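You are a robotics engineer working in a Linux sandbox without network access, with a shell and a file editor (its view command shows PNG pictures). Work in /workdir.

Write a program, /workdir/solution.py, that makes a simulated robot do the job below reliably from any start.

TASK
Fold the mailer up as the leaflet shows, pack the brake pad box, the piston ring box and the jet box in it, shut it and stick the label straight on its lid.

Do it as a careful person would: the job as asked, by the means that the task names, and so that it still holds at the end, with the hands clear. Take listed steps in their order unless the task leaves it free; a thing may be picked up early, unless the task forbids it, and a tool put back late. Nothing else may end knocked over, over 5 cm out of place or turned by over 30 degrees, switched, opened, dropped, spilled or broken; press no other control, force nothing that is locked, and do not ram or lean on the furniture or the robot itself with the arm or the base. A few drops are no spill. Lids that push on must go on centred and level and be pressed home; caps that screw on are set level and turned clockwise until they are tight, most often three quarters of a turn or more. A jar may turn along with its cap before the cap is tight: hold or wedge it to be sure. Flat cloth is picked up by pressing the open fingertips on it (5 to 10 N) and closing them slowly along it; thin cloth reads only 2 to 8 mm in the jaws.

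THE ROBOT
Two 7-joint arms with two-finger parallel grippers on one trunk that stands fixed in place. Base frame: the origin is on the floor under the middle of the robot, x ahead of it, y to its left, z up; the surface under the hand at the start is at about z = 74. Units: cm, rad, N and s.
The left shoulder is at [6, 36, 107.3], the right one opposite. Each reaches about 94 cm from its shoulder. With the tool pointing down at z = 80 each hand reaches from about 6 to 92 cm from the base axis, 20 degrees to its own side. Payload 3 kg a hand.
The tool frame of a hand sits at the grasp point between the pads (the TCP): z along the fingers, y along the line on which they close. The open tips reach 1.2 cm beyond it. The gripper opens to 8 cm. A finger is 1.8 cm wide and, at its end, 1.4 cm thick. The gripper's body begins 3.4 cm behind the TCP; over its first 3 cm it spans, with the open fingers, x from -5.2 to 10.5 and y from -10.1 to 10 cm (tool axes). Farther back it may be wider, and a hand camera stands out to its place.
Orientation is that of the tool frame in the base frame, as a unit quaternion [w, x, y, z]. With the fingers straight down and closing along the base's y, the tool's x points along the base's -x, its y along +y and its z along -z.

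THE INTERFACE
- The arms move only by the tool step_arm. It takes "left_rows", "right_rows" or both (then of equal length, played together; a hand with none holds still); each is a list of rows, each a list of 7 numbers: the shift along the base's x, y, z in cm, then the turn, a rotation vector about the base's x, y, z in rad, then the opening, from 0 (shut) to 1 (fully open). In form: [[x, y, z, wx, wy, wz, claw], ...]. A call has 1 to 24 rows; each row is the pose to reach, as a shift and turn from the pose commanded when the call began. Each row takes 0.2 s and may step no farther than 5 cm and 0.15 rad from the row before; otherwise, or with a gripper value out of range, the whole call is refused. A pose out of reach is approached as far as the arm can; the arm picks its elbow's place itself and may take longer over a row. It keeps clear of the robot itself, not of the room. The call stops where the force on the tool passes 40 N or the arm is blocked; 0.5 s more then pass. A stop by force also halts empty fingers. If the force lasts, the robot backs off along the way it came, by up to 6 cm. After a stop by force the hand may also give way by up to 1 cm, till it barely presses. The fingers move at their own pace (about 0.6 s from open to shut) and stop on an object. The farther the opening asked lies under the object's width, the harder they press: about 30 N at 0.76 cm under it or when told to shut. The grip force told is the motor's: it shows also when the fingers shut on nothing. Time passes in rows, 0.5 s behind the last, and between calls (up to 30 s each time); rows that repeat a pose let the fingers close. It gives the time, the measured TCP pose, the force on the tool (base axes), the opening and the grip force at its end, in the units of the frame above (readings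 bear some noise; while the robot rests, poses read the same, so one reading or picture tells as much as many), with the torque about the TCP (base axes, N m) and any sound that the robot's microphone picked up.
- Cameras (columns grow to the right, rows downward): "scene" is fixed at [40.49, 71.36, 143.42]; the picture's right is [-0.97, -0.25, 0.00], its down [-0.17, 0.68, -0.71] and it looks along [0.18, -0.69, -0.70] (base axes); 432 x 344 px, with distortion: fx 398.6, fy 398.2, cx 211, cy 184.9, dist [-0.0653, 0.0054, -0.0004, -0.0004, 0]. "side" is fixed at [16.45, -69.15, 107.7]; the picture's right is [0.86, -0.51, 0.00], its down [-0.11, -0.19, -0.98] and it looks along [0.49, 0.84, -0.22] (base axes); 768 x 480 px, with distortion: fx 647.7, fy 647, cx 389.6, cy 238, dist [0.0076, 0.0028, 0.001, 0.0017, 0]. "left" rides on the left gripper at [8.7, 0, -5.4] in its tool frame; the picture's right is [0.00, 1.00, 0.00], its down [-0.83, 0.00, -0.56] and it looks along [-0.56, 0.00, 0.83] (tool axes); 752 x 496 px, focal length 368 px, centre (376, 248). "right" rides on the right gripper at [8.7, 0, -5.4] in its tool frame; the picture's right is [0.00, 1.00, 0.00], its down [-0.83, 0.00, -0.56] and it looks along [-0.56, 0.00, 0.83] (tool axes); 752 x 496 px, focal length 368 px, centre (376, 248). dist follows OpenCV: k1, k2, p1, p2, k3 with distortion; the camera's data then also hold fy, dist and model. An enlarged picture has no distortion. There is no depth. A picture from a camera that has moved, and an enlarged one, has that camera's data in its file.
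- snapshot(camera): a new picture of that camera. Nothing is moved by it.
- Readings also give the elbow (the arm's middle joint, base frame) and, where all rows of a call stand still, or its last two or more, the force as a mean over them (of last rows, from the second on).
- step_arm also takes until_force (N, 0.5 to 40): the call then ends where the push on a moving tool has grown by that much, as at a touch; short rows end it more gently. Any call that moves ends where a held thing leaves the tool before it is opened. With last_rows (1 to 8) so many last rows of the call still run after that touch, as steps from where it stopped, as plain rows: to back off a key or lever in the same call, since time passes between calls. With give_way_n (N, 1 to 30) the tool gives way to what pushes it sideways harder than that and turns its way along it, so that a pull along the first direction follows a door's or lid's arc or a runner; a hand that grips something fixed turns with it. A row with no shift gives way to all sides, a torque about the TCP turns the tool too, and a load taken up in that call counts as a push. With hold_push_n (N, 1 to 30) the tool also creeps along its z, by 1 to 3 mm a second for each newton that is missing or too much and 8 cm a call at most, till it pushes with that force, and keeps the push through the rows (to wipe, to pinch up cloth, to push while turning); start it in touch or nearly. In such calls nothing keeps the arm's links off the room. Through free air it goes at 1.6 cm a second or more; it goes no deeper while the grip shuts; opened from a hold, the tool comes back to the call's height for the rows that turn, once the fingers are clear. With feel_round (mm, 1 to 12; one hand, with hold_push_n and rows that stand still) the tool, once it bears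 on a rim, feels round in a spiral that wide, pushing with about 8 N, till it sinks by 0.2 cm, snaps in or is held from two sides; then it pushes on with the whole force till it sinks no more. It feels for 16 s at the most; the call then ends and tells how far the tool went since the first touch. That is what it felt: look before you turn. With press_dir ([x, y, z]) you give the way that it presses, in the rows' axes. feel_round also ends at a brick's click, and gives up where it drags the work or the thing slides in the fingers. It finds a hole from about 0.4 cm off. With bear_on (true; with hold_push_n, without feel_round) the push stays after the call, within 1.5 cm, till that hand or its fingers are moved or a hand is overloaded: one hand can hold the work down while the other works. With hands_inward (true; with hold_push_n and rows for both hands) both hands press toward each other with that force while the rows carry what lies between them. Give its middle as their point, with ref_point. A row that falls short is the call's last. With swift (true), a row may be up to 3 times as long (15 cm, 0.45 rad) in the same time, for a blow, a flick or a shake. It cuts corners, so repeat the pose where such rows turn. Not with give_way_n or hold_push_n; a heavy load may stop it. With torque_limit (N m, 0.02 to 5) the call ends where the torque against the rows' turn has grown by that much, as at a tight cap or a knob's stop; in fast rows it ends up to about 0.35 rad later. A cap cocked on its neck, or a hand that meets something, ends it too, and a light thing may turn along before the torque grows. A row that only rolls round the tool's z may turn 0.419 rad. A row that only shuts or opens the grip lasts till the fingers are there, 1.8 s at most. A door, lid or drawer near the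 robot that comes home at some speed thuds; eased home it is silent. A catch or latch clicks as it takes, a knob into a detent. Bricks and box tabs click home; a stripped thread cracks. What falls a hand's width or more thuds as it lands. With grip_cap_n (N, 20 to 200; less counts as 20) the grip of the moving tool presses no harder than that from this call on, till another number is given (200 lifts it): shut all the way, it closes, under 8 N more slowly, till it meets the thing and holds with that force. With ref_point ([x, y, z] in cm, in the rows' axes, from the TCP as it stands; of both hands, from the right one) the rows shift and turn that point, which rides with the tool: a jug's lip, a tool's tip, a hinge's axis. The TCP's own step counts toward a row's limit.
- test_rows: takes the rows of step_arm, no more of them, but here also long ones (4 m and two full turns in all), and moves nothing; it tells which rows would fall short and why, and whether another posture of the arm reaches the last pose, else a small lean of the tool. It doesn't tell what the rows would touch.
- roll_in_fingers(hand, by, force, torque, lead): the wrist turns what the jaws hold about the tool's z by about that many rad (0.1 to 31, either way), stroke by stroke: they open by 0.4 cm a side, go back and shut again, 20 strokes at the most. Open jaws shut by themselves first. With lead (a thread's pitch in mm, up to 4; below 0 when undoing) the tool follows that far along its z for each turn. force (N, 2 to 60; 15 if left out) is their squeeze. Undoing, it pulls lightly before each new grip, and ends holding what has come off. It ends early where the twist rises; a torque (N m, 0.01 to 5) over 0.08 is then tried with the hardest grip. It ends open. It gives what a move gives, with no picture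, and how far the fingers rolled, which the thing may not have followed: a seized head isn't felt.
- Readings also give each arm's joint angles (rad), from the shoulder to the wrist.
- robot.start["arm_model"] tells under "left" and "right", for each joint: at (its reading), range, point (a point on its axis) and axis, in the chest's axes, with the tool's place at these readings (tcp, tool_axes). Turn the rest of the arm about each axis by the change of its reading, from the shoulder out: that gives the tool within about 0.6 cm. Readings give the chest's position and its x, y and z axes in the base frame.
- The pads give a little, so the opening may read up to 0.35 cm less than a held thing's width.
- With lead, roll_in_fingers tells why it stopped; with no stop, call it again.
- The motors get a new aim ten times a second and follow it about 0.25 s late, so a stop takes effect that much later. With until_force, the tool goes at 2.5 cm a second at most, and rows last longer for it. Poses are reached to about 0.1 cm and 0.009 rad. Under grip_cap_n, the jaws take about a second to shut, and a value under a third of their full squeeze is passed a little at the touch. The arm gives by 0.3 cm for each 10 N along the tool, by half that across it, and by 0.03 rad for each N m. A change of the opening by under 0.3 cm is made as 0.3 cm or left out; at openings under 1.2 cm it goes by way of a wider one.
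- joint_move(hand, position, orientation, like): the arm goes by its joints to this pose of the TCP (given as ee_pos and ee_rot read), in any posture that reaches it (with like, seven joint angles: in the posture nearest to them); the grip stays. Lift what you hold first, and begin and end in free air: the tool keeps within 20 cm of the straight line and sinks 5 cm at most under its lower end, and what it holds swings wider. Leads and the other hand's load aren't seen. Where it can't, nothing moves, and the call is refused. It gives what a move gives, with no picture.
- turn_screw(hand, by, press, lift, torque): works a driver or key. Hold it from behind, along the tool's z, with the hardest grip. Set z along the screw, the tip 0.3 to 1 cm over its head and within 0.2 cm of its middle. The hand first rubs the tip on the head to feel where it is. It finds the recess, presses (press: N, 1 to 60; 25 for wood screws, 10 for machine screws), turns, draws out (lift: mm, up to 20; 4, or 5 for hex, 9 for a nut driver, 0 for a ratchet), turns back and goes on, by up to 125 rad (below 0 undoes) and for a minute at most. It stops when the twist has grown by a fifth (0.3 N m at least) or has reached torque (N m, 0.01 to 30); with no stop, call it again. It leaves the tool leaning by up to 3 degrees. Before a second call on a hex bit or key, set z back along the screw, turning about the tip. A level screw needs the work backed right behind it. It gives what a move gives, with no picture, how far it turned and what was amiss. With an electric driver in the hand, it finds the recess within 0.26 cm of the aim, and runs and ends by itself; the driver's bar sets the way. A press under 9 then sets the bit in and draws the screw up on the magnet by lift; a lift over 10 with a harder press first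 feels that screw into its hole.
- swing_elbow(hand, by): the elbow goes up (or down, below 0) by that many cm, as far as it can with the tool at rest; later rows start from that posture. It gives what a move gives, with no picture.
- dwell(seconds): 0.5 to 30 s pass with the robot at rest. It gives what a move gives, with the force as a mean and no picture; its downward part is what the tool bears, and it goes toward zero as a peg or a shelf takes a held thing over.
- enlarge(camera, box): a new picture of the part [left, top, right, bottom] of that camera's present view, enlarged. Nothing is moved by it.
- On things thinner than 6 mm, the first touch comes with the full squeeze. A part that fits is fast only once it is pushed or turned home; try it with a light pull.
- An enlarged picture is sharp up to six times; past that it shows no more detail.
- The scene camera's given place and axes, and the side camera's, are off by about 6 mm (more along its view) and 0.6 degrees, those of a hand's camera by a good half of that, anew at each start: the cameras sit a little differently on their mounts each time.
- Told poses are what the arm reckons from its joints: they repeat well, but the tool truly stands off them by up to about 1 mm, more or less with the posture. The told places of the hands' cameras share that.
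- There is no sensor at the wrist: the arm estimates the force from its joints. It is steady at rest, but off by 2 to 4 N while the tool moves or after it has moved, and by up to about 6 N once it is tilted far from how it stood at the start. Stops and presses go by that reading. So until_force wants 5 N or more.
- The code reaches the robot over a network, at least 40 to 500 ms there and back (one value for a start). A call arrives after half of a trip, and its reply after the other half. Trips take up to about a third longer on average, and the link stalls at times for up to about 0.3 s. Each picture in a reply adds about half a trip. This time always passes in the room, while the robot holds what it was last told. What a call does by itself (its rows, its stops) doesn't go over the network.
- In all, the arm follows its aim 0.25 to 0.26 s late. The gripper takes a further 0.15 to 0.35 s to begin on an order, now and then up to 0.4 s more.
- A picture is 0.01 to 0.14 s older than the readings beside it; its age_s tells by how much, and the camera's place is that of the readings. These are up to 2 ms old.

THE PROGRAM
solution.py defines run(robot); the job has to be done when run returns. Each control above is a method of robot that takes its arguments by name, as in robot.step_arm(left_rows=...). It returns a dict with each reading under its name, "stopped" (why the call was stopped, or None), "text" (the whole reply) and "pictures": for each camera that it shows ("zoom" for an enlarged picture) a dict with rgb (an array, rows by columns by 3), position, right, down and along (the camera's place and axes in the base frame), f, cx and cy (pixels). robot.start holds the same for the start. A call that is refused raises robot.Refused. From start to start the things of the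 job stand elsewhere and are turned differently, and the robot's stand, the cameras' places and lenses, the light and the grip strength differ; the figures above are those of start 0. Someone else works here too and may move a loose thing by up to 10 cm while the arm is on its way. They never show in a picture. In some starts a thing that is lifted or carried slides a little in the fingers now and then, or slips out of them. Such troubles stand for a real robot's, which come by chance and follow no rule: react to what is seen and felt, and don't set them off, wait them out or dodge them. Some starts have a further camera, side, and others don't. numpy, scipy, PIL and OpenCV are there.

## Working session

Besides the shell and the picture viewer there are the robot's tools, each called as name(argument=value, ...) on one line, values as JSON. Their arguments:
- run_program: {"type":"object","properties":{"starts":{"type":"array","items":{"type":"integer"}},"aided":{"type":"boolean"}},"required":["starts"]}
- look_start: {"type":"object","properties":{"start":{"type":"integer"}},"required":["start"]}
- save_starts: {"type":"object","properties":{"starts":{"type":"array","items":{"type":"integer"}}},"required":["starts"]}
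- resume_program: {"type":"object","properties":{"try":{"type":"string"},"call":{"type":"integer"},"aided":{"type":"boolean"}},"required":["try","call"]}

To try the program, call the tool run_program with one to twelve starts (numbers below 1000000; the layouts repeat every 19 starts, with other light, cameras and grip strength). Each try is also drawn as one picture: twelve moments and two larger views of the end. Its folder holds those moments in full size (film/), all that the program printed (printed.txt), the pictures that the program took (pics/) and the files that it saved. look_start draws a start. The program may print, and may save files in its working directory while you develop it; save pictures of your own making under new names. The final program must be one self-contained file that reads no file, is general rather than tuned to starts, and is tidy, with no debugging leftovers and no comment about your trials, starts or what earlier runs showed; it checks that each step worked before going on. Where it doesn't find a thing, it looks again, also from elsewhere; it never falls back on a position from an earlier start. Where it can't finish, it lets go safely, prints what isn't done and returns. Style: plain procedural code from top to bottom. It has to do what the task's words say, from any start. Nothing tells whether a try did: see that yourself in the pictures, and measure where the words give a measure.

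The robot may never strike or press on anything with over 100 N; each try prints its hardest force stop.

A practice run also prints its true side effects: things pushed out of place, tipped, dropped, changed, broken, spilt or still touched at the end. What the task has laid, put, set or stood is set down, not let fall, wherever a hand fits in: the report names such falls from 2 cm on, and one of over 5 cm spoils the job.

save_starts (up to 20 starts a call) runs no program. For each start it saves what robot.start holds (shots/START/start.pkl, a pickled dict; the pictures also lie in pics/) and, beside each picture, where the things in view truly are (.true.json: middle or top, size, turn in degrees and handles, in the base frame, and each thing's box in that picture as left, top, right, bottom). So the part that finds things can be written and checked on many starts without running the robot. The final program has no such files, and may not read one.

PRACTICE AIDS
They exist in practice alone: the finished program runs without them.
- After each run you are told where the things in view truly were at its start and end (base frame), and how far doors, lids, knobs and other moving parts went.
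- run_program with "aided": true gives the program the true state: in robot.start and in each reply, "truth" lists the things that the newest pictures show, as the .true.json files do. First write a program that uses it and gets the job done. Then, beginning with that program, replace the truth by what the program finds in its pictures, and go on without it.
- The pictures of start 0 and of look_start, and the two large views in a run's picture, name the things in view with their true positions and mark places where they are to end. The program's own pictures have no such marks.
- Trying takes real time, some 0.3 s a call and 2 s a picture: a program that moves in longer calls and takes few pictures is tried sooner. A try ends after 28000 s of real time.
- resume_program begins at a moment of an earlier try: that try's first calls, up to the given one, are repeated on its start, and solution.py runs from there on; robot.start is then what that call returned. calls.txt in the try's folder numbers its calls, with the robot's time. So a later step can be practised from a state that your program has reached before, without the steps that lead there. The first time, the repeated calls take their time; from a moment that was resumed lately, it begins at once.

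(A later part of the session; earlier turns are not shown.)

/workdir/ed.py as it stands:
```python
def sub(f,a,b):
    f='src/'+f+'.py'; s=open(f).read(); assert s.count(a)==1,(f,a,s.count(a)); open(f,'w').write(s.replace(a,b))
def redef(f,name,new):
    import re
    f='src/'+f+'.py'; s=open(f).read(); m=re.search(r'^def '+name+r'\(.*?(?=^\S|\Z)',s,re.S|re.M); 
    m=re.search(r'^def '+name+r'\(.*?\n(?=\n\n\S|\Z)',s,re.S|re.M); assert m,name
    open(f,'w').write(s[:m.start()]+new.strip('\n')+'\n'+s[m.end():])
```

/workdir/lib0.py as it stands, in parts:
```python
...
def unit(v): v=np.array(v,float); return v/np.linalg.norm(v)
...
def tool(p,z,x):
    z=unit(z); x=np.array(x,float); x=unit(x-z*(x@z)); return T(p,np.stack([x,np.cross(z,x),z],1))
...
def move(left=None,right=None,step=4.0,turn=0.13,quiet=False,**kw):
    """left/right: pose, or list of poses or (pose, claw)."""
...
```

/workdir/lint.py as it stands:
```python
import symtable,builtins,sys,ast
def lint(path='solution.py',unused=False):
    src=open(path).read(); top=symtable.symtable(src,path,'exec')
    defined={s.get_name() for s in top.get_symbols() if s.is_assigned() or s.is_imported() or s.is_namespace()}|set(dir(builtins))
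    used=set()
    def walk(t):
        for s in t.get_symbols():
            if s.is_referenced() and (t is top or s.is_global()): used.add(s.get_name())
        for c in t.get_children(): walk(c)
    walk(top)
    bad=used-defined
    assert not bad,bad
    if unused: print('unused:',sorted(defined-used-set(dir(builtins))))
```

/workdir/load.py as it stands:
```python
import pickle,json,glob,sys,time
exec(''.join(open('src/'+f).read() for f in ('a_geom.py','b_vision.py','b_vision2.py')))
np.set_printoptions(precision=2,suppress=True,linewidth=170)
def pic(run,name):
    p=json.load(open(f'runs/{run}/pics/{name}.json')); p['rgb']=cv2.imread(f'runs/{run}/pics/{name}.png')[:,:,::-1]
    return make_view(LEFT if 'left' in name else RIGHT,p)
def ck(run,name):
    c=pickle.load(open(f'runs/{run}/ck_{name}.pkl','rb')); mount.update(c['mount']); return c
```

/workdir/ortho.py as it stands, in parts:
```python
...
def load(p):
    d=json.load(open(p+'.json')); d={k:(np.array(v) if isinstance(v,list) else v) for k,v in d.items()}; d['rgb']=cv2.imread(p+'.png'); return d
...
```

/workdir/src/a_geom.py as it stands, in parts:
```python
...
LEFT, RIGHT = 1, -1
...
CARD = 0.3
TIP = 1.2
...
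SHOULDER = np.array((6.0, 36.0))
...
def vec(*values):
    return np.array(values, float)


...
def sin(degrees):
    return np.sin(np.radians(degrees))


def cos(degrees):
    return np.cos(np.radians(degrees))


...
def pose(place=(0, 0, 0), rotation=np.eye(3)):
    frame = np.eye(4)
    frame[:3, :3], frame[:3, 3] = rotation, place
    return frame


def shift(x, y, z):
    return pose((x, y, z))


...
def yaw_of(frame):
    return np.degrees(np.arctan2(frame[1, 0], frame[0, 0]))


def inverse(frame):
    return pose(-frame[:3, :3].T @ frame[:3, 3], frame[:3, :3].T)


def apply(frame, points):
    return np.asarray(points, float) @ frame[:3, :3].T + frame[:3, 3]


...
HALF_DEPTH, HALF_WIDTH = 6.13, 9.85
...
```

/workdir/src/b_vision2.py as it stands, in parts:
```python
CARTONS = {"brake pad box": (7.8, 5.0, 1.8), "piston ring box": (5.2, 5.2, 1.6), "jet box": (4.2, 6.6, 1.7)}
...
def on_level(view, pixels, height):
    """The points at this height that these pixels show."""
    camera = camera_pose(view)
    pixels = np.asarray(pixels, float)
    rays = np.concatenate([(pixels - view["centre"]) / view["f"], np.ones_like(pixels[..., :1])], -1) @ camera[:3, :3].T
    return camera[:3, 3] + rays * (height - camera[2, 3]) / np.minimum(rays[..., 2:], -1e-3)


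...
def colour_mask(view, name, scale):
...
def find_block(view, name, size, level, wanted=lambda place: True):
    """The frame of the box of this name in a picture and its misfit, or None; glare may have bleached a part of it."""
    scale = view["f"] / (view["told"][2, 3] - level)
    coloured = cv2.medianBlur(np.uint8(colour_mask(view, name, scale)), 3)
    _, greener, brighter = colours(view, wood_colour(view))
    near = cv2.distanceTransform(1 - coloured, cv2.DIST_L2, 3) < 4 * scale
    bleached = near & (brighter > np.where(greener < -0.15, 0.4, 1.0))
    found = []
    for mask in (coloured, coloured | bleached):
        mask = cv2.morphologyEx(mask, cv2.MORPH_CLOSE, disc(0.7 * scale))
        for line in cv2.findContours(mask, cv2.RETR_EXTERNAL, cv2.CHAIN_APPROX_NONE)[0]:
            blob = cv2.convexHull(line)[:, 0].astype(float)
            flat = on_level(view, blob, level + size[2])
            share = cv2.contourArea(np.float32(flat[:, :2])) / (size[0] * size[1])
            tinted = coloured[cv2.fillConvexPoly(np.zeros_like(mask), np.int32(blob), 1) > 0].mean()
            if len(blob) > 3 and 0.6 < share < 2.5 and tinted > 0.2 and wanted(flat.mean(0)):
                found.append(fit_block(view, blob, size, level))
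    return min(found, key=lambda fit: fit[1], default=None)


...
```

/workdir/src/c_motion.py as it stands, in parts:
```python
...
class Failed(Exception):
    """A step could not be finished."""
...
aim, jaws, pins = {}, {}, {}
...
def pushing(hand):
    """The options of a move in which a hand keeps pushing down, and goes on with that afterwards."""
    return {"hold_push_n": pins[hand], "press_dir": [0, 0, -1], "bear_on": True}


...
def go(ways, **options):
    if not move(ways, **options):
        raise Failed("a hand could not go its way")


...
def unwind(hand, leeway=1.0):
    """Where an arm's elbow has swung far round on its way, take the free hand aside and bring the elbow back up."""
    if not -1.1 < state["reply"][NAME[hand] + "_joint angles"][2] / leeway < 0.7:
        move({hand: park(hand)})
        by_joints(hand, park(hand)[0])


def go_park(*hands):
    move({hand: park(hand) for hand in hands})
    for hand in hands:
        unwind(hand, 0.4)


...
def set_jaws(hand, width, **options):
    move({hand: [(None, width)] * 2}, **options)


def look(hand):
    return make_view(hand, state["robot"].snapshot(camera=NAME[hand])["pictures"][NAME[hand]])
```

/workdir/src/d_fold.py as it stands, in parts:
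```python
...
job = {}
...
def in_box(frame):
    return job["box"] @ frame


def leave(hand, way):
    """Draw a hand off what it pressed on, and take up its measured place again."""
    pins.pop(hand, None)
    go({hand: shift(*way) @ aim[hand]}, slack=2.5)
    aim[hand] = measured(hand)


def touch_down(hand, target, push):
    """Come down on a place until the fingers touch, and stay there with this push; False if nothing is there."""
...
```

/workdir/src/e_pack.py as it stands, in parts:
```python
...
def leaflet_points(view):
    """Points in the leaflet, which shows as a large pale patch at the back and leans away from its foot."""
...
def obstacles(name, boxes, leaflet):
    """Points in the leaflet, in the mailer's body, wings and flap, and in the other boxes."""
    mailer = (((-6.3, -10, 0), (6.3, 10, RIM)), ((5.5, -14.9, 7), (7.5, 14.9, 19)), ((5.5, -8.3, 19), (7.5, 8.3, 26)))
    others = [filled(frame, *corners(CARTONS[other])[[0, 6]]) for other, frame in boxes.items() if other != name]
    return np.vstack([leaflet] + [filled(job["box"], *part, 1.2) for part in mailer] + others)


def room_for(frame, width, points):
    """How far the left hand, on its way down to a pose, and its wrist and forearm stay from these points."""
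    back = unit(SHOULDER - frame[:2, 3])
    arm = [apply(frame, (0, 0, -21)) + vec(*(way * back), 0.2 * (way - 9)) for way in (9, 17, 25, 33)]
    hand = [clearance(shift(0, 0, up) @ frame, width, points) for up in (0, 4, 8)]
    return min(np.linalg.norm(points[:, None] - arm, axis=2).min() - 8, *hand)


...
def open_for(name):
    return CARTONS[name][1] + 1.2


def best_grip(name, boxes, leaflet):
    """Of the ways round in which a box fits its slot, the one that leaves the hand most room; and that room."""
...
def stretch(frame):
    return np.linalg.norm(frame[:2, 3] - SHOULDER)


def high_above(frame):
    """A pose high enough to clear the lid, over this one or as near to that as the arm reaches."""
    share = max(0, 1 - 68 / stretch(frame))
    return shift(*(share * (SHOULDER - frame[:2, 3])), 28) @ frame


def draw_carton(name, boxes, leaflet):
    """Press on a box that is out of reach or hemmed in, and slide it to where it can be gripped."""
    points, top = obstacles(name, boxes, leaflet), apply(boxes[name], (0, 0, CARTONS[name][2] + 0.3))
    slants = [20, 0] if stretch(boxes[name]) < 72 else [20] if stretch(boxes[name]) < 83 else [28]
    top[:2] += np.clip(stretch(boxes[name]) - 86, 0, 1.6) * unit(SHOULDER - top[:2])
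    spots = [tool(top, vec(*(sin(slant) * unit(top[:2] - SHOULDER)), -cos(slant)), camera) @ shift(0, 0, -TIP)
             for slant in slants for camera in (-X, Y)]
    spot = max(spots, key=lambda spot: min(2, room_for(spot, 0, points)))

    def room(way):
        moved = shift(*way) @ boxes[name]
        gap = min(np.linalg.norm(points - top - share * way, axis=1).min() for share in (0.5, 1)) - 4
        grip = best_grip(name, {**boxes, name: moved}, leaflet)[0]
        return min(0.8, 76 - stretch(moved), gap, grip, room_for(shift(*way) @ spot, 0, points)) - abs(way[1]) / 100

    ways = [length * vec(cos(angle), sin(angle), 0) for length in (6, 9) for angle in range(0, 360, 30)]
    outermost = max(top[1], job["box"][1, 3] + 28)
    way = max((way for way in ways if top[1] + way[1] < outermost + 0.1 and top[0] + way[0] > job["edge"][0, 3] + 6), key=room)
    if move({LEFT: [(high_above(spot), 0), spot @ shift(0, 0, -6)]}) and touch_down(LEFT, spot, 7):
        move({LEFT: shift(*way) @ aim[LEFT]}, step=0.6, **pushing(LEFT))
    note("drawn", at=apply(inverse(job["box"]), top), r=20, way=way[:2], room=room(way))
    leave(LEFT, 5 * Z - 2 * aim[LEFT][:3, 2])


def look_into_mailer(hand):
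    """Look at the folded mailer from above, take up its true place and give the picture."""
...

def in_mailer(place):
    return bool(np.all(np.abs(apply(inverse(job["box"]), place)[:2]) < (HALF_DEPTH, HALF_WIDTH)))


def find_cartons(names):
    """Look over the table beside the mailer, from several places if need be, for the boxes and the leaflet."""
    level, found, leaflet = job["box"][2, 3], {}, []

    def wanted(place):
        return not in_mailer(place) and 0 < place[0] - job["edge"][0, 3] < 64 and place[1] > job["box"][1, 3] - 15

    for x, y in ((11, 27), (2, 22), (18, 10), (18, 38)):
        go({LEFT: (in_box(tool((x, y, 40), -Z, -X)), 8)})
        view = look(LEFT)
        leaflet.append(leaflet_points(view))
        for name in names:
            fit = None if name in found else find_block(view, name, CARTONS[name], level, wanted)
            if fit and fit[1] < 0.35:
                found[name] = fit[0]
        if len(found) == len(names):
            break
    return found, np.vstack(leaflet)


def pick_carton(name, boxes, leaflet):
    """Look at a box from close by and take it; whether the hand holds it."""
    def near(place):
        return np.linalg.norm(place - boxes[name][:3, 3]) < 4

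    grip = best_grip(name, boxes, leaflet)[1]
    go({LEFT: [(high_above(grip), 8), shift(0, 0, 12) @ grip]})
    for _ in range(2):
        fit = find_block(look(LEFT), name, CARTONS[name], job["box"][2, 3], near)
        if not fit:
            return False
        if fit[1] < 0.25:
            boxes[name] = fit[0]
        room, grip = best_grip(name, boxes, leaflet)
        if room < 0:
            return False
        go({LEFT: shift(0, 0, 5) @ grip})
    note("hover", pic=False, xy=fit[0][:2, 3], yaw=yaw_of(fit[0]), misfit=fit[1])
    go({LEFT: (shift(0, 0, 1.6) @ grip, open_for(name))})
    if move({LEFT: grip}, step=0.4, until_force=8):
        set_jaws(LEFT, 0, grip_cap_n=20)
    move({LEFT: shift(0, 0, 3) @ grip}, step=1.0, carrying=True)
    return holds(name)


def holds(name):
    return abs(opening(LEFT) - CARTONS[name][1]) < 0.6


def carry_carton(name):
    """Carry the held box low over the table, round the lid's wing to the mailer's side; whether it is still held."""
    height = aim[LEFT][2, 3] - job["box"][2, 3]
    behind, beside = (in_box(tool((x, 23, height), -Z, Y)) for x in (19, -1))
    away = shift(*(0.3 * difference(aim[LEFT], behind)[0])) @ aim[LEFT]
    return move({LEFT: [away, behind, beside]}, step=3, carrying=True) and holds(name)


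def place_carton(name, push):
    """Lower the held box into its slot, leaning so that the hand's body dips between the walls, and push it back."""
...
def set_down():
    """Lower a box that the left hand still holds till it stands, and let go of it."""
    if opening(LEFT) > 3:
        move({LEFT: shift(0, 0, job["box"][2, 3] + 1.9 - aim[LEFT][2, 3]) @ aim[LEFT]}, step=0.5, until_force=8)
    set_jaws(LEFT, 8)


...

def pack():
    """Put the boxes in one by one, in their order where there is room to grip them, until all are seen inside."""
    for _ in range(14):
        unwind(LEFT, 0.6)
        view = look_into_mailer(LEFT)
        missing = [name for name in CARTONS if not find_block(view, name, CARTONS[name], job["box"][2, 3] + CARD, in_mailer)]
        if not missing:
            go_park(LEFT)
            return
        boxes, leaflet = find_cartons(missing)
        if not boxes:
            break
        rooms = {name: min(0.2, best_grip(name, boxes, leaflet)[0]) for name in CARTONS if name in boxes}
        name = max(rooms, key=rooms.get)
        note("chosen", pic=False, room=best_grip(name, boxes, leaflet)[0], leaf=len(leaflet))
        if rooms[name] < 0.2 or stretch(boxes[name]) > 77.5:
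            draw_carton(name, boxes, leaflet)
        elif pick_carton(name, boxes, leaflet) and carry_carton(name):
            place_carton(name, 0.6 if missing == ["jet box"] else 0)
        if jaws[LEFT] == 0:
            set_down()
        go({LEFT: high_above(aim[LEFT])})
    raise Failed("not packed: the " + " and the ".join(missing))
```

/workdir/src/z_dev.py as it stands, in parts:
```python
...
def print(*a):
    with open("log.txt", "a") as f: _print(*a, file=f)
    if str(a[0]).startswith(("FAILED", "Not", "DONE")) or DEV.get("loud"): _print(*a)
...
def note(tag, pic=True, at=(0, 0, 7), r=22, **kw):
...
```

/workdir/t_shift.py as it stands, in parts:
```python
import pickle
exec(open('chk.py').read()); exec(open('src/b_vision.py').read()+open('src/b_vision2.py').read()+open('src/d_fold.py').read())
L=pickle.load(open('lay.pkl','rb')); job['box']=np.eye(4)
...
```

View /workdir/v/a.png

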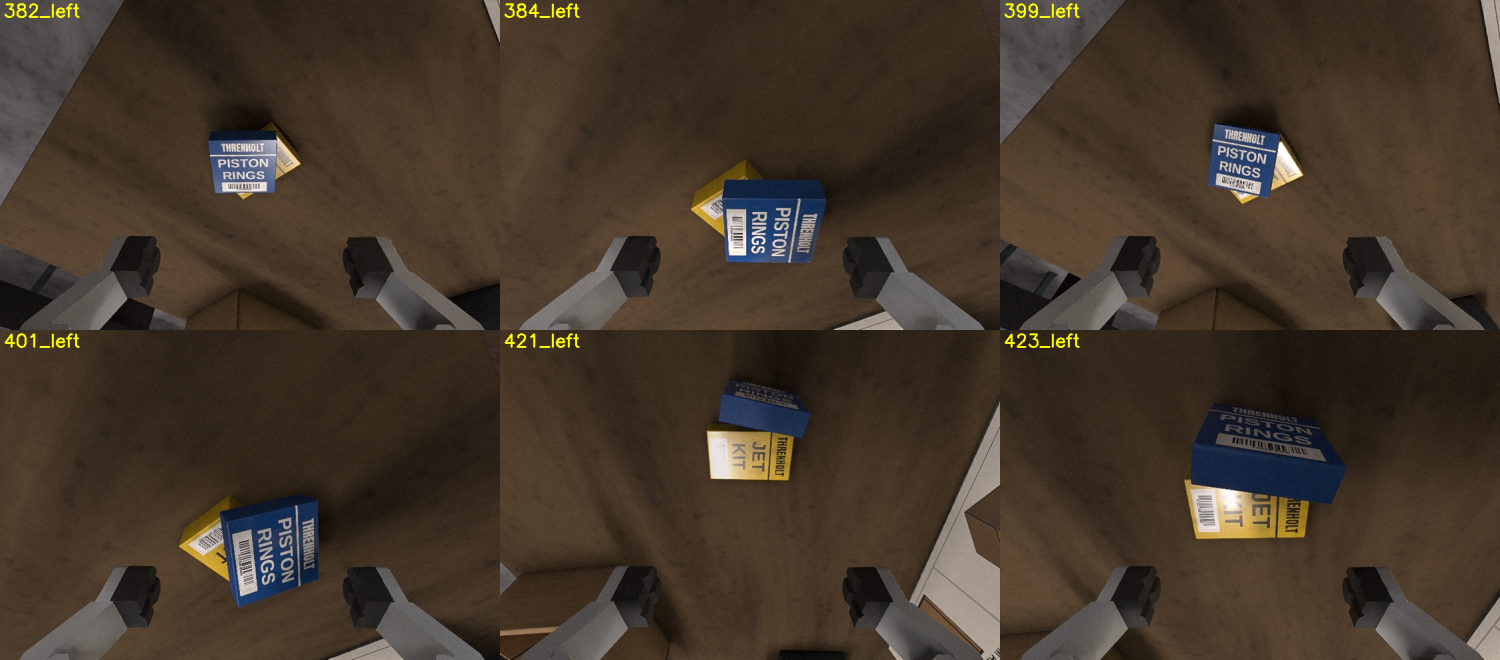

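```bash
cd /workdir && cp -r src bak/src_080 && cat > /tmp/e.py <<'E'
exec(open('ed.py').read())
sub('src/b_vision2.py','''            share = cv2.contourArea(np.float32(flat[:, :2])) / (size[0] * size[1])
''','''            area = cv2.contourArea(np.float32(flat[:, :2]))
''')
sub('src/b_vision2.py','''len(blob) > 3 and 0.6 < share < 2.5 and tinted''','''len(blob) > 3 and 0.6 * size[0] * size[1] < area < 2.5 * np.prod(size) / min(size) and tinted''')
redef('src/e_pack.py','draw_carton','''def fingertips_at(place, points):
    """The pose with most room in which the shut fingers touch a place, leaning outward as far as the reach asks."""
    far = stretch(pose(place))
    spots = [tool(place, vec(*(sin(slant) * unit(place[:2] - SHOULDER)), -cos(slant)), camera) @ shift(0, 0, -TIP)
             for slant in ([20, 0] if far < 72 else [20] if far < 83 else [28]) for camera in (-X, Y)]
    return max(spots, key=lambda spot: min(2, room_for(spot, 0, points)))


def draw_carton(name, boxes, leaflet):
    """Press on a box that is out of reach or hemmed in, and slide it to where it can be gripped."""
    points, top = obstacles(name, boxes, leaflet), apply(boxes[name], (0, 0, CARTONS[name][2] + 0.3))
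    top[:2] += np.clip(stretch(boxes[name]) - 86, 0, 1.6) * unit(SHOULDER - top[:2])
    spot = fingertips_at(top, points)

    def room(way):
        moved = shift(*way) @ boxes[name]
        gap = min(np.linalg.norm(points - top - share * way, axis=1).min() for share in (0.5, 1)) - 4
        grip = best_grip(name, {**boxes, name: moved}, leaflet)[0]
        return min(0.8, 76 - stretch(moved), gap, grip, room_for(shift(*way) @ spot, 0, points)) - abs(way[1]) / 100

    ways = [length * vec(cos(angle), sin(angle), 0) for length in (6, 9) for angle in range(0, 360, 30)]
    outermost = max(top[1], job["box"][1, 3] + 28)
    way = max((way for way in ways if top[1] + way[1] < outermost + 0.1 and top[0] + way[0] > job["edge"][0, 3] + 6), key=room)
    if move({LEFT: [(high_above(spot), 0), spot @ shift(0, 0, -6)]}) and touch_down(LEFT, spot, 7):
        move({LEFT: shift(*way) @ aim[LEFT]}, step=0.6, **pushing(LEFT))
    note("drawn", at=apply(inverse(job["box"]), top), r=20, way=way[:2], room=room(way))
    leave(LEFT, 5 * Z - 2 * aim[LEFT][:3, 2])


def tip_over(name, frame, height, boxes, leaflet):
    """Push a box that has come to stand on its edge near its top, toward the freer side, till it lies flat again."""
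    points, foot = obstacles(name, boxes, leaflet), frame[:3, 3]
    way = max((frame[:3, 0], -frame[:3, 0]),
              key=lambda way: min(4, np.linalg.norm(points - foot - 4 * way, axis=1).min()) - way[1] / 10)
    spot = fingertips_at(foot - 4 * way + (height - 1) * Z, points)
    if move({LEFT: [(high_above(spot), 0), shift(0, 0, 6) @ spot]}):
        move({LEFT: [spot, shift(*(4.5 * way)) @ spot]}, step=0.5, until_force=8)
    note("tipped", at=apply(inverse(job["box"]), foot), r=20, way=way[:2])
    leave(LEFT, 5 * Z)
''')
redef('src/e_pack.py','in_mailer','''def in_mailer(places):
    return np.all(np.abs(apply(inverse(job["box"]), places)[..., :2]) < (HALF_DEPTH, HALF_WIDTH), -1)


def shows_inside(view, name):
    """Whether a part of a box shows in the mailer, however it lies there."""
    pixels = np.argwhere(cv2.medianBlur(np.uint8(colour_mask(view, name, 10)), 5))[:, ::-1]
    return in_mailer(on_level(view, pixels, job["box"][2, 3] + 2)).sum() > 150
''')
redef('src/e_pack.py','find_cartons','''def find_cartons(names):
    """Look over the table, from several places if need be, for boxes that lie flat, boxes on edge and the leaflet."""
    level, lying, standing, leaflet = job["box"][2, 3], {}, {}, []

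    def wanted(place):
        return not in_mailer(place) and 0 < place[0] - job["edge"][0, 3] < 64 and place[1] > job["box"][1, 3] - 15

    for x, y in ((11, 27), (2, 22), (18, 10), (18, 38)):
        go({LEFT: (in_box(tool((x, y, 40), -Z, -X)), 8)})
        view = look(LEFT)
        leaflet.append(leaflet_points(view))
        for name in [name for name in names if name not in lying]:
            length, width, height = CARTONS[name]
            sizes = (length, width, height), (height, length, width), (height, width, length)
            flat, *on_edge = [find_block(view, name, size, level, wanted) or (None, 1) for size in sizes]
            for (frame, misfit), size in zip(on_edge, sizes[1:]):
                if misfit < min(0.15, flat[1] / 3):
                    standing[name] = frame, size[2]
            if flat[1] < 0.35:
                lying[name] = flat[0]
        if len(lying) == len(names):
            break
    return lying, [(name, *standing[name]) for name in standing if name not in lying], np.vstack(leaflet)
''')
redef('src/e_pack.py','pick_carton','''def pick_carton(name, boxes, leaflet):
    """Look from close by at a box, which lies on the table or on another box, and take it; whether the hand holds it."""
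    def near(place):
        return np.linalg.norm(place - boxes[name][:3, 3]) < 4.5

    grip = best_grip(name, boxes, leaflet)[1]
    go({LEFT: [(high_above(grip), 8), shift(0, 0, 12) @ grip]})
    for _ in range(2):
        view = look(LEFT)
        fit, stacked = (find_block(view, name, CARTONS[name], job["box"][2, 3] + up, near) for up in (0, 1.7))
        if not fit:
            return False
        if stacked and stacked[1] < min(0.1, fit[1] - 0.03):
            fit = stacked
        if fit[1] < 0.25:
            boxes[name] = fit[0]
        room, grip = best_grip(name, boxes, leaflet)
        if room < 0:
            return False
        go({LEFT: shift(0, 0, 5) @ grip})
    note("hover", pic=False, xy=fit[0][:3, 3], yaw=yaw_of(fit[0]), misfit=fit[1])
    go({LEFT: (shift(0, 0, 1.6) @ grip, open_for(name))})
    if move({LEFT: grip}, step=0.4, until_force=8):
        set_jaws(LEFT, 0, grip_cap_n=20)
    move({LEFT: shift(0, 0, 3) @ grip}, step=1.0, carrying=True)
    return holds(name)
''')
redef('src/e_pack.py','pack','''def pack():
    """Put the boxes in one by one, in their order where there is room to grip them, until all are seen inside."""
    misses = 0
    for attempt in range(16):
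        unwind(LEFT, 0.6)
        view = look_into_mailer(LEFT)
        missing = [name for name in CARTONS if not find_block(view, name, CARTONS[name], job["box"][2, 3] + CARD, in_mailer)]
        boxes, standing, leaflet = find_cartons(missing) if missing else ({}, [], None)
        if not boxes and not standing:
            missing = [name for name in missing if not shows_inside(view, name)]
            break
        rooms = {name: min(0.2, best_grip(name, boxes, leaflet)[0]) for name in CARTONS if name in boxes}
        name = max(rooms, key=rooms.get, default=None)
        note("chosen", pic=False, rooms=list(rooms.values()), standing=len(standing), leaf=len(leaflet))
        if standing and (attempt % 2 or not boxes):
            tip_over(*standing[0], boxes, leaflet)
        elif rooms[name] < 0.2 or stretch(boxes[name]) > 77.5 or misses > 1:
            draw_carton(name, boxes, leaflet)
            misses = 0
        else:
            misses = 0 if pick_carton(name, boxes, leaflet) else misses + 1
            if not misses and carry_carton(name):
                place_carton(name, 0.6 if missing == ["jet box"] else 0)
        if jaws[LEFT] == 0:
            set_down()
        go({LEFT: high_above(aim[LEFT])})
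    if missing:
        raise Failed("not packed: the " + " and the ".join(missing))
    go_park(LEFT)
''')
E
python3 /tmp/e.py; cat > /tmp/t.py <<'E'
exec(open('load.py').read())
import os,re
# close looks: left pictures taken low over the table
tot=0
for d in sorted(glob.glob('runs/0[78]*_start*')):
    if not os.path.isdir(d+'/pics') or not os.path.exists(d+'/ck_make_room.pkl'): continue
    run=d[5:]; c=ck(run,'make_room'); level=c['job']['box'][2,3]; out=[]
    for f in sorted(glob.glob(d+'/pics/*_left.json')):
        n=os.path.basename(f)[:-5]; p=json.load(open(f))
        if int(n[:3])<300 or not 85<p['position'][2]<95 or p['position'][1]<0: continue
        v=pic(run,n); tcp=apply(v['told'],(0,0,0))
        look_at=on_level(v,vec(376,230),level)
        for name in CARTONS:
            a,b=(find_block(v,name,CARTONS[name],level+up,lambda q:np.linalg.norm(q[:2]-look_at[:2])<6) for up in (0,1.7))
            if a and b:
                tot+=1
                if b[1]<a[1]+0.01: out.append((n,name[:3],round(p['position'][2]),round(float(a[1]),2),round(float(b[1]),2)))
    print(run,out)
print(tot)
E
python3 /tmp/t.py
```

```text
080_start21 [('371_left', 'jet', 94, 0.08, 0.09)]
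080_start23 [('386_left', 'jet', 93, 0.09, 0.1)]
080_start25 []
080_start26 [('382_left', 'pis', 93, 0.04, 0.04), ('384_left', 'pis', 86, 0.1, 0.04), ('399_left', 'pis', 93, 0.13, 0.11), ('401_left', 'pis', 86, 0.38, 0.33), ('421_left', 'jet', 93, 0.18, 0.18), ('423_left', 'pis', 86, 0.3, 0.23), ('423_left', 'jet', 86, 0.41, 0.28)]
080_start39 []
080_start46 []
080_start49 [('396_left', 'jet', 94, 0.09, 0.1)]
080_start53 []
55Traceback (most recent call last):
  File "/tmp/e.py", line 2, in <module>
    sub('src/b_vision2.py','''            share = cv2.contourArea(np.float32(flat[:, :2])) / (size[0] * size[1])
    ~~~^^^^^^^^^^^^^^^^^^^^^^^^^^^^^^^^^^^^^^^^^^^^^^^^^^^^^^^^^^^^^^^^^^^^^^^^^^^^^^^^^^^^^^^^^^^^^^^^^^^^^^^^^
    ''','''            area = cv2.contourArea(np.float32(flat[:, :2]))
    ^^^^^^^^^^^^^^^^^^^^^^^^^^^^^^^^^^^^^^^^^^^^^^^^^^^^^^^^^^^^^^^^^^
    ''')
    ^^^^
  File "<string>", line 2, in sub
FileNotFoundError: [Errno 2] No such file or directory: 'src/src/b_vision2.py.py'
```

```bash
cd /workdir && cat ed.py; sed -i "s#'src/b_vision2.py'#'b_vision2'#; s#'src/e_pack.py'#'e_pack'#" /tmp/e.py && python3 /tmp/e.py && grep -n "^def " src/e_pack.py | tr '\n' ' '; cat > /tmp/t.py <<'E'
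exec(open('load.py').read())
import os,re
exec(open('src/e_pack.py').read())
for d in sorted(glob.glob('runs/080_start*')):
    run=d[5:]; c=ck(run,'make_room'); job=c['job']; level=job['box'][2,3]; out=[]
    for f in sorted(glob.glob(d+'/pics/*_left.json')):
        n=os.path.basename(f)[:-5]; p=json.load(open(f))
        if int(n[:3])<300 or not 105<p['position'][2]<113: continue
        v=pic(run,n); r=''
        for name in CARTONS:
            pixels = np.argwhere(cv2.medianBlur(np.uint8(colour_mask(v, name, 10)), 5))[:, ::-1]
            k=in_mailer(on_level(v, pixels, level + 2)).sum()
            r+='%s%d%s '%(name[0],k,'*' if find_block(v,name,CARTONS[name],level+CARD,in_mailer) else '')
        out.append(n[:3]+':'+r)
    print(run,*out,sep=' | ')
E
python3 /tmp/t.py; python3 -c "
import pickle
for n in (311,317,350,372): print(n, pickle.load(open('runs/080_start26/ck_%d.pkl'%n,'rb'))['n'])"
```

```text
def sub(f,a,b):
    f='src/'+f+'.py'; s=open(f).read(); assert s.count(a)==1,(f,a,s.count(a)); open(f,'w').write(s.replace(a,b))
def redef(f,name,new):
    import re
    f='src/'+f+'.py'; s=open(f).read(); m=re.search(r'^def '+name+r'\(.*?(?=^\S|\Z)',s,re.S|re.M); 
    m=re.search(r'^def '+name+r'\(.*?\n(?=\n\n\S|\Z)',s,re.S|re.M); assert m,name
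    open(f,'w').write(s[:m.start()]+new.strip('\n')+'\n'+s[m.end():])
9:def hand_blocks(width): 20:def clearance(frame, width, points): 26:def filled(frame, low, high, spacing=0.7): 31:def leaflet_points(view): 46:def obstacles(name, boxes, leaflet): 53:def room_for(frame, width, points): 61:def carton_grip(name, frame): 66:def open_for(name): 70:def best_grip(name, boxes, leaflet): 81:def stretch(frame): 85:def high_above(frame): 91:def fingertips_at(place, points): 99:def draw_carton(name, boxes, leaflet): 120:def tip_over(name, frame, height, boxes, leaflet): 132:def look_into_mailer(hand): 146:def in_mailer(places): 150:def shows_inside(view, name): 156:def find_cartons(names): 181:def pick_carton(name, boxes, leaflet): 209:def holds(name): 213:def carry_carton(name): 221:def place_carton(name, push): 238:def set_down(): 245:def make_room(): 254:def pack(): 080_start21 | 312:b0 p0 j0  | 341:b2217* p0 j0  | 366:b2181* p1039* j0  | 391:b2318* p803* j2217*  | 408:b0 p0 j1544*  | 500:b0 p0 j0  | 567:b0 p0 j0 
080_start23 | 326:b0 p0 j0  | 353:b2228* p0 j0  | 380:b2306* p1126* j0  | 405:b2295* p820* j2192*  | 423:b0 p0 j615*  | 514:b0 p0 j0  | 581:b0 p0 j0 
080_start25 | 322:b0 p0 j0  | 347:b2372* p0 j0  | 372:b2392* p1148* j0  | 398:b2525* p873* j2321*  | 416:b0 p0 j234  | 508:b0 p0 j0  | 574:b0 p0 j0 
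080_start26 | 312:b0 p0 j0  | 337:b2212* p0 j0  | 352:b2292* p0 j0  | 372:b2295* p0 j0  | 393:b2269* p0 j0  | 409:b2291* p0 j0  | 440:b2367* p0 j2010* 
080_start39 | 317:b0 p0 j0  | 342:b2141* p0 j0  | 367:b2236* p943* j0  | 392:b2201* p735* j2208*  | 411:b0 p0 j0  | 502:b0 p0 j0  | 569:b0 p0 j0 
080_start46 | 324:b0 p0 j0  | 351:b2474* p0 j0  | 365:b2471* p0 j0  | 390:b2545* p1286* j0  | 405:b2581* p1300* j0  | 433:b2533* p965* j2109*  | 449:b0 p678* j2134*  | 540:b0 p0 j0  | 606:b0 p0 j0 
080_start49 | 335:b0 p0 j0  | 362:b2355* p0 j0  | 390:b2447* p1224* j0  | 416:b2552* p867* j2486*  | 434:b0 p0 j1156*  | 525:b0 p0 j0  | 591:b0 p0 j0 
080_start53 | 315:b0 p0 j0  | 342:b2458* p0 j0  | 368:b2608* p1210* j0  | 382:b2416* p1252* j0  | 411:b2523* p1011* j2418*  | 426:b333 p0 j1738*  | 517:b0 p0 j0  | 584:b0 p0 j0 
311 311
317 317
350 350
372 372
```

```bash
cd /workdir && python3 build.py "pack" 080_start26 334
```

```text
resume 080_start26 call 334
```

resume_program(try="080_start26", call=334, aided=true)

```text
start 26: the program ran to its end; ended at 765 s after 59 calls; force stops 0; side effects: none; picture: runs/081_start26/film.png
truly, at the start (base frame, cm): mailer middle [51.0, 3.2, 74.1], turned -100.0 degrees; brake pad box middle [71.4, 26.2, 74.9], turned 83.0 degrees; mailer inside top [51.4, 3.2, 74.3], turned -100.0 degrees; piston ring box middle [83.5, 27.6, 74.8], turned -4.0 degrees; jet box middle [71.8, 19.0, 74.8], turned -95.0 degrees; label middle [73.2, -24.6, 81.5], turned -99.0 degrees; mailer right inner wall middle [47.5, -17.6, 74.1], turned to 0.0 degrees (shut 90.0, open 0.0); mailer right back ear middle [58.4, -10.4, 74.1], turned to 0.0 degrees (shut 90.0, open 0.0); mailer right wall top middle [48.1, -13.8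, 74.1], turned to 0.0 degrees (shut 90.0, open 0.0); mailer right outer wall middle [48.7, -10.0, 74.1], turned to 0.0 degrees (shut 90.0, open 0.0); mailer left wall top middle [53.9, 20.3, 74.1], turned to 0.0 degrees (shut 90.0, open 0.0); mailer left front ear middle [43.6, 16.9, 74.1], turned to -0.0 degrees (shut 90.0, open 0.0); mailer left inner wall middle [54.5, 24.0, 74.1], turned to 0.0 degrees (shut 90.0, open 0.0); mailer left outer wall middle [53.2, 16.4, 74.1], turned to 0.0 degrees (shut 90.0, open 0.0); mailer right lid wing middle [68.1, -11.2, 74.1], turned to 0.0 degrees (shut 90.0, open 0.0); label feeder middle [77.2, -25.2, 77.7], turned -99.0 degrees
truly, at the end (base frame, cm): mailer middle [48.8, -5.3, 74.1], turned -88.0 degrees; brake pad box middle [49.0, -1.1, 75.2], turned 92.0 degrees; mailer inside top [49.2, -5.3, 74.3], turned -88.0 degrees; piston ring box middle [51.3, -8.3, 75.1], turned 0.0 degrees; jet box middle [46.4, -8.1, 75.1], turned 1.0 degrees; label middle [73.2, -24.6, 81.5], turned -99.0 degrees; mailer right lid wing middle [55.5, -16.5, 87.3], turned to -0.8 degrees (shut 90.0, open 0.0); mailer left lid wing middle [54.9, 6.2, 87.3], turned to -0.9 degrees (shut 90.0, open 0.0); mailer tuck flap middle [55.4, -5.2, 96.4], turned to 0.0 degrees (shut 90.0, open 0.0); mailer right wall top middle [49.1, -14.9, 81.3], turned to 88.8 degrees (shut 90.0, open 0.0); mailer left wall top middle [48.5, 4.2, 81.3], turned to 89.6 degrees (shut 90.0, open 0.0); washed carburettor body middle [50.6, -45.5, 78.1], turned -90.0 degrees; mailer right outer wall middle [49.1, -15.2, 77.7], turned to 89.6 degrees (shut 90.0, open 0.0); mailer left outer wall middle [48.5, 4.5, 77.7], turned to 89.6 degrees (shut 90.0, open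 0.0); mailer lid middle [55.2, -5.2, 87.2], turned to -1.0 degrees (shut 90.0, open 0.0); mailer right front ear middle [45.7, -14.9, 77.6], turned to 89.8 degrees (shut 90.0, open 0.0)
truly, parts that move: mailer right inner wall turns from 90 (shut) to 0 (open) degrees: 0 at the start, 0 to 109.5 on the way, 90.6 at the end; mailer right back ear turns from 90 (shut) to 0 (open) degrees: 0 at the start, 0 to 172 on the way, 89.6 at the end; mailer right wall top turns from 90 (shut) to 0 (open) degrees: 0 at the start, -0.3 to 98.1 on the way, 88.8 at the end; mailer right outer wall turns from 90 (shut) to 0 (open) degrees: 0 at the start, -0.6 to 90.5 on the way, 89.6 at the end; mailer left wall top turns from 90 (shut) to 0 (open) degrees: 0 at the start, -0.3 to 99.2 on the way, 89.6 at the end; mailer left front ear turns from 90 (shut) to 0 (open) degrees: -0 at the start, -44.6 to 172 on the way, 90 at the end; mailer left inner wall turns from 90 (shut) to 0 (open) degrees: 0 at the start, 0 to 109.4 on the way, 89.8 at the end; mailer left outer wall turns from 90 (shut) to 0 (open) degrees: 0 at the start, -0.2 to 90.6 on the way, 89.6 at the end
DONE 393
```

```bash
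cd /workdir && cut -c1-200 runs/081_start26/log.txt; python3 build.py "pack" 080_start26 372
```

```text
[344] chosen: Ri=91 Rt=89 M=[ 0.  -0.1  0.1  0.2  0. ] | L[-2  0  0] 7.99 R[ 1 -1  0] 7.97 rooms=[0.2 0.2] standing=0 leaf=14280
[351] hover: B=89 Li=90 Lt=90 M=[ 0.  -0.1  0.1  0.2  0. ] | L[-1  1  0] 7.99 R[2 0 2] 7.97 xy=[71.9 20.5 75.7] yaw=46.24 misfit=0.04
[361] lowered: B=89 Li=90 Ri=91 Rt=89 M=[ 0.  -0.1  0.1  0.2  0. ] | L[-6  4 17] 5.09 R[ 2  0 -1] 7.97
[369] chosen: Ri=91 Rt=89 M=[-0.  -0.1  0.1  0.2  0. ] | L[0 1 0] 7.99 R[ 0 -2  0] 7.97 rooms=[0.2] standing=0 leaf=5220
[375] hover: B=89 Li=90 Lt=90 M=[-0.  -0.1  0.1  0.2  0. ] | L[0 0 0] 7.99 R[0 0 1] 7.97 xy=[72.  18.9 74. ] yaw=84.85 misfit=0.03
[385] lowered: B=89 Li=90 Ri=91 Rt=89 M=[-0.  -0.1  0.1  0.2  0. ] | L[-2  1 -2] 6.46 R[2 1 1] 7.97
before l j[0.84, -0.42, -0.46, 2.44, -0.21, 1.1, -1.02] e[  5  43 139] f[-1  1  0] r j[0.11, -0.4, -0.02, 2.46, -0.01, 1.08, -1.51] e[  1 -37 140] f[2 0 1]
by joints l j[0.35, -0.38, -0.0, 2.44, 0.0, 1.08, -1.2] e[  2  37 140] f[ 0 -1  0] r j[0.11, -0.4, -0.02, 2.46, -0.01, 1.08, -1.51] e[  1 -37 140] f[2 0 0]
DONE 393
resume 080_start26 call 372
```

resume_program(try="080_start26", call=372, aided=true)

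```text
start 26: the program ran to its end; ended at 838 s after 76 calls; force stops 0; side effects: none; picture: runs/082_start26/film.png
truly, at the start (base frame, cm): mailer middle [51.0, 3.2, 74.1], turned -100.0 degrees; brake pad box middle [71.4, 26.2, 74.9], turned 83.0 degrees; mailer inside top [51.4, 3.2, 74.3], turned -100.0 degrees; piston ring box middle [83.5, 27.6, 74.8], turned -4.0 degrees; jet box middle [71.8, 19.0, 74.8], turned -95.0 degrees; label middle [73.2, -24.6, 81.5], turned -99.0 degrees; mailer right inner wall middle [47.5, -17.6, 74.1], turned to 0.0 degrees (shut 90.0, open 0.0); mailer right back ear middle [58.4, -10.4, 74.1], turned to 0.0 degrees (shut 90.0, open 0.0); mailer right wall top middle [48.1, -13.8, 74.1], turned to 0.0 degrees (shut 90.0, open 0.0); mailer right outer wall middle [48.7, -10.0, 74.1], turned to 0.0 degrees (shut 90.0, open 0.0); mailer left wall top middle [53.9, 20.3, 74.1], turned to 0.0 degrees (shut 90.0, open 0.0); mailer left front ear middle [43.6, 16.9, 74.1], turned to -0.0 degrees (shut 90.0, open 0.0); mailer left inner wall middle [54.5, 24.0, 74.1], turned to 0.0 degrees (shut 90.0, open 0.0); mailer left outer wall middle [53.2, 16.4, 74.1], turned to 0.0 degrees (shut 90.0, open 0.0); mailer right lid wing middle [68.1, -11.2, 74.1], turned to 0.0 degrees (shut 90.0, open 0.0); label feeder middle [77.2, -25.2, 77.7], turned -99.0 degrees
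truly, at the end (base frame, cm): mailer middle [48.8, -5.1, 74.1], turned -88.0 degrees; brake pad box middle [49.0, -1.1, 75.2], turned 92.0 degrees; mailer inside top [49.2, -5.1, 74.3], turned -88.0 degrees; piston ring box middle [51.3, -8.1, 75.1], turned 1.0 degrees; jet box middle [46.0, -7.9, 75.1], turned 1.0 degrees; label middle [73.2, -24.6, 81.5], turned -99.0 degrees; mailer left lid wing middle [54.9, 6.4, 87.3], turned to -0.9 degrees (shut 90.0, open 0.0); mailer right lid wing middle [55.5, -16.3, 87.3], turned to -0.8 degrees (shut 90.0, open 0.0); mailer tuck flap middle [55.4, -4.9, 96.4], turned to 0.0 degrees (shut 90.0, open 0.0); mailer left wall top middle [48.5, 4.4, 81.3], turned to 89.6 degrees (shut 90.0, open 0.0); mailer right wall top middle [49.0, -14.6, 81.3], turned to 88.8 degrees (shut 90.0, open 0.0); washed carburettor body middle [50.6, -45.5, 78.1], turned -90.0 degrees; mailer left outer wall middle [48.5, 4.8, 77.7], turned to 89.6 degrees (shut 90.0, open 0.0); mailer right outer wall middle [49.1, -14.9, 77.7], turned to 89.6 degrees (shut 90.0, open 0.0); mailer left front ear middle [45.1, 4.3, 77.6], turned to 90.0 degrees (shut 90.0, open 0.0); mailer lid middle [55.1, -4.9, 87.2], turned to -1.0 degrees (shut 90.0, open 0.0)
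truly, parts that move: mailer right inner wall turns from 90 (shut) to 0 (open) degrees: 0 at the start, 0 to 90.6 on the way, 90.6 at the end; mailer right back ear turns from 90 (shut) to 0 (open) degrees: 0 at the start, 0 to 89.6 on the way, 89.6 at the end; mailer right wall top turns from 90 (shut) to 0 (open) degrees: 0 at the start, 0 to 88.8 on the way, 88.8 at the end; mailer right outer wall turns from 90 (shut) to 0 (open) degrees: 0 at the start, 0 to 89.6 on the way, 89.6 at the end; mailer left wall top turns from 90 (shut) to 0 (open) degrees: 0 at the start, 0 to 89.6 on the way, 89.6 at the end; mailer left front ear turns from 90 (shut) to 0 (open) degrees: -0 at the start, -0 to 90 on the way, 90 at the end; mailer left inner wall turns from 90 (shut) to 0 (open) degrees: 0 at the start, 0 to 89.8 on the way, 89.8 at the end; mailer left outer wall turns from 90 (shut) to 0 (open) degrees: 0 at the start, 0 to 89.6 on the way, 89.6 at the end
DONE 448
```

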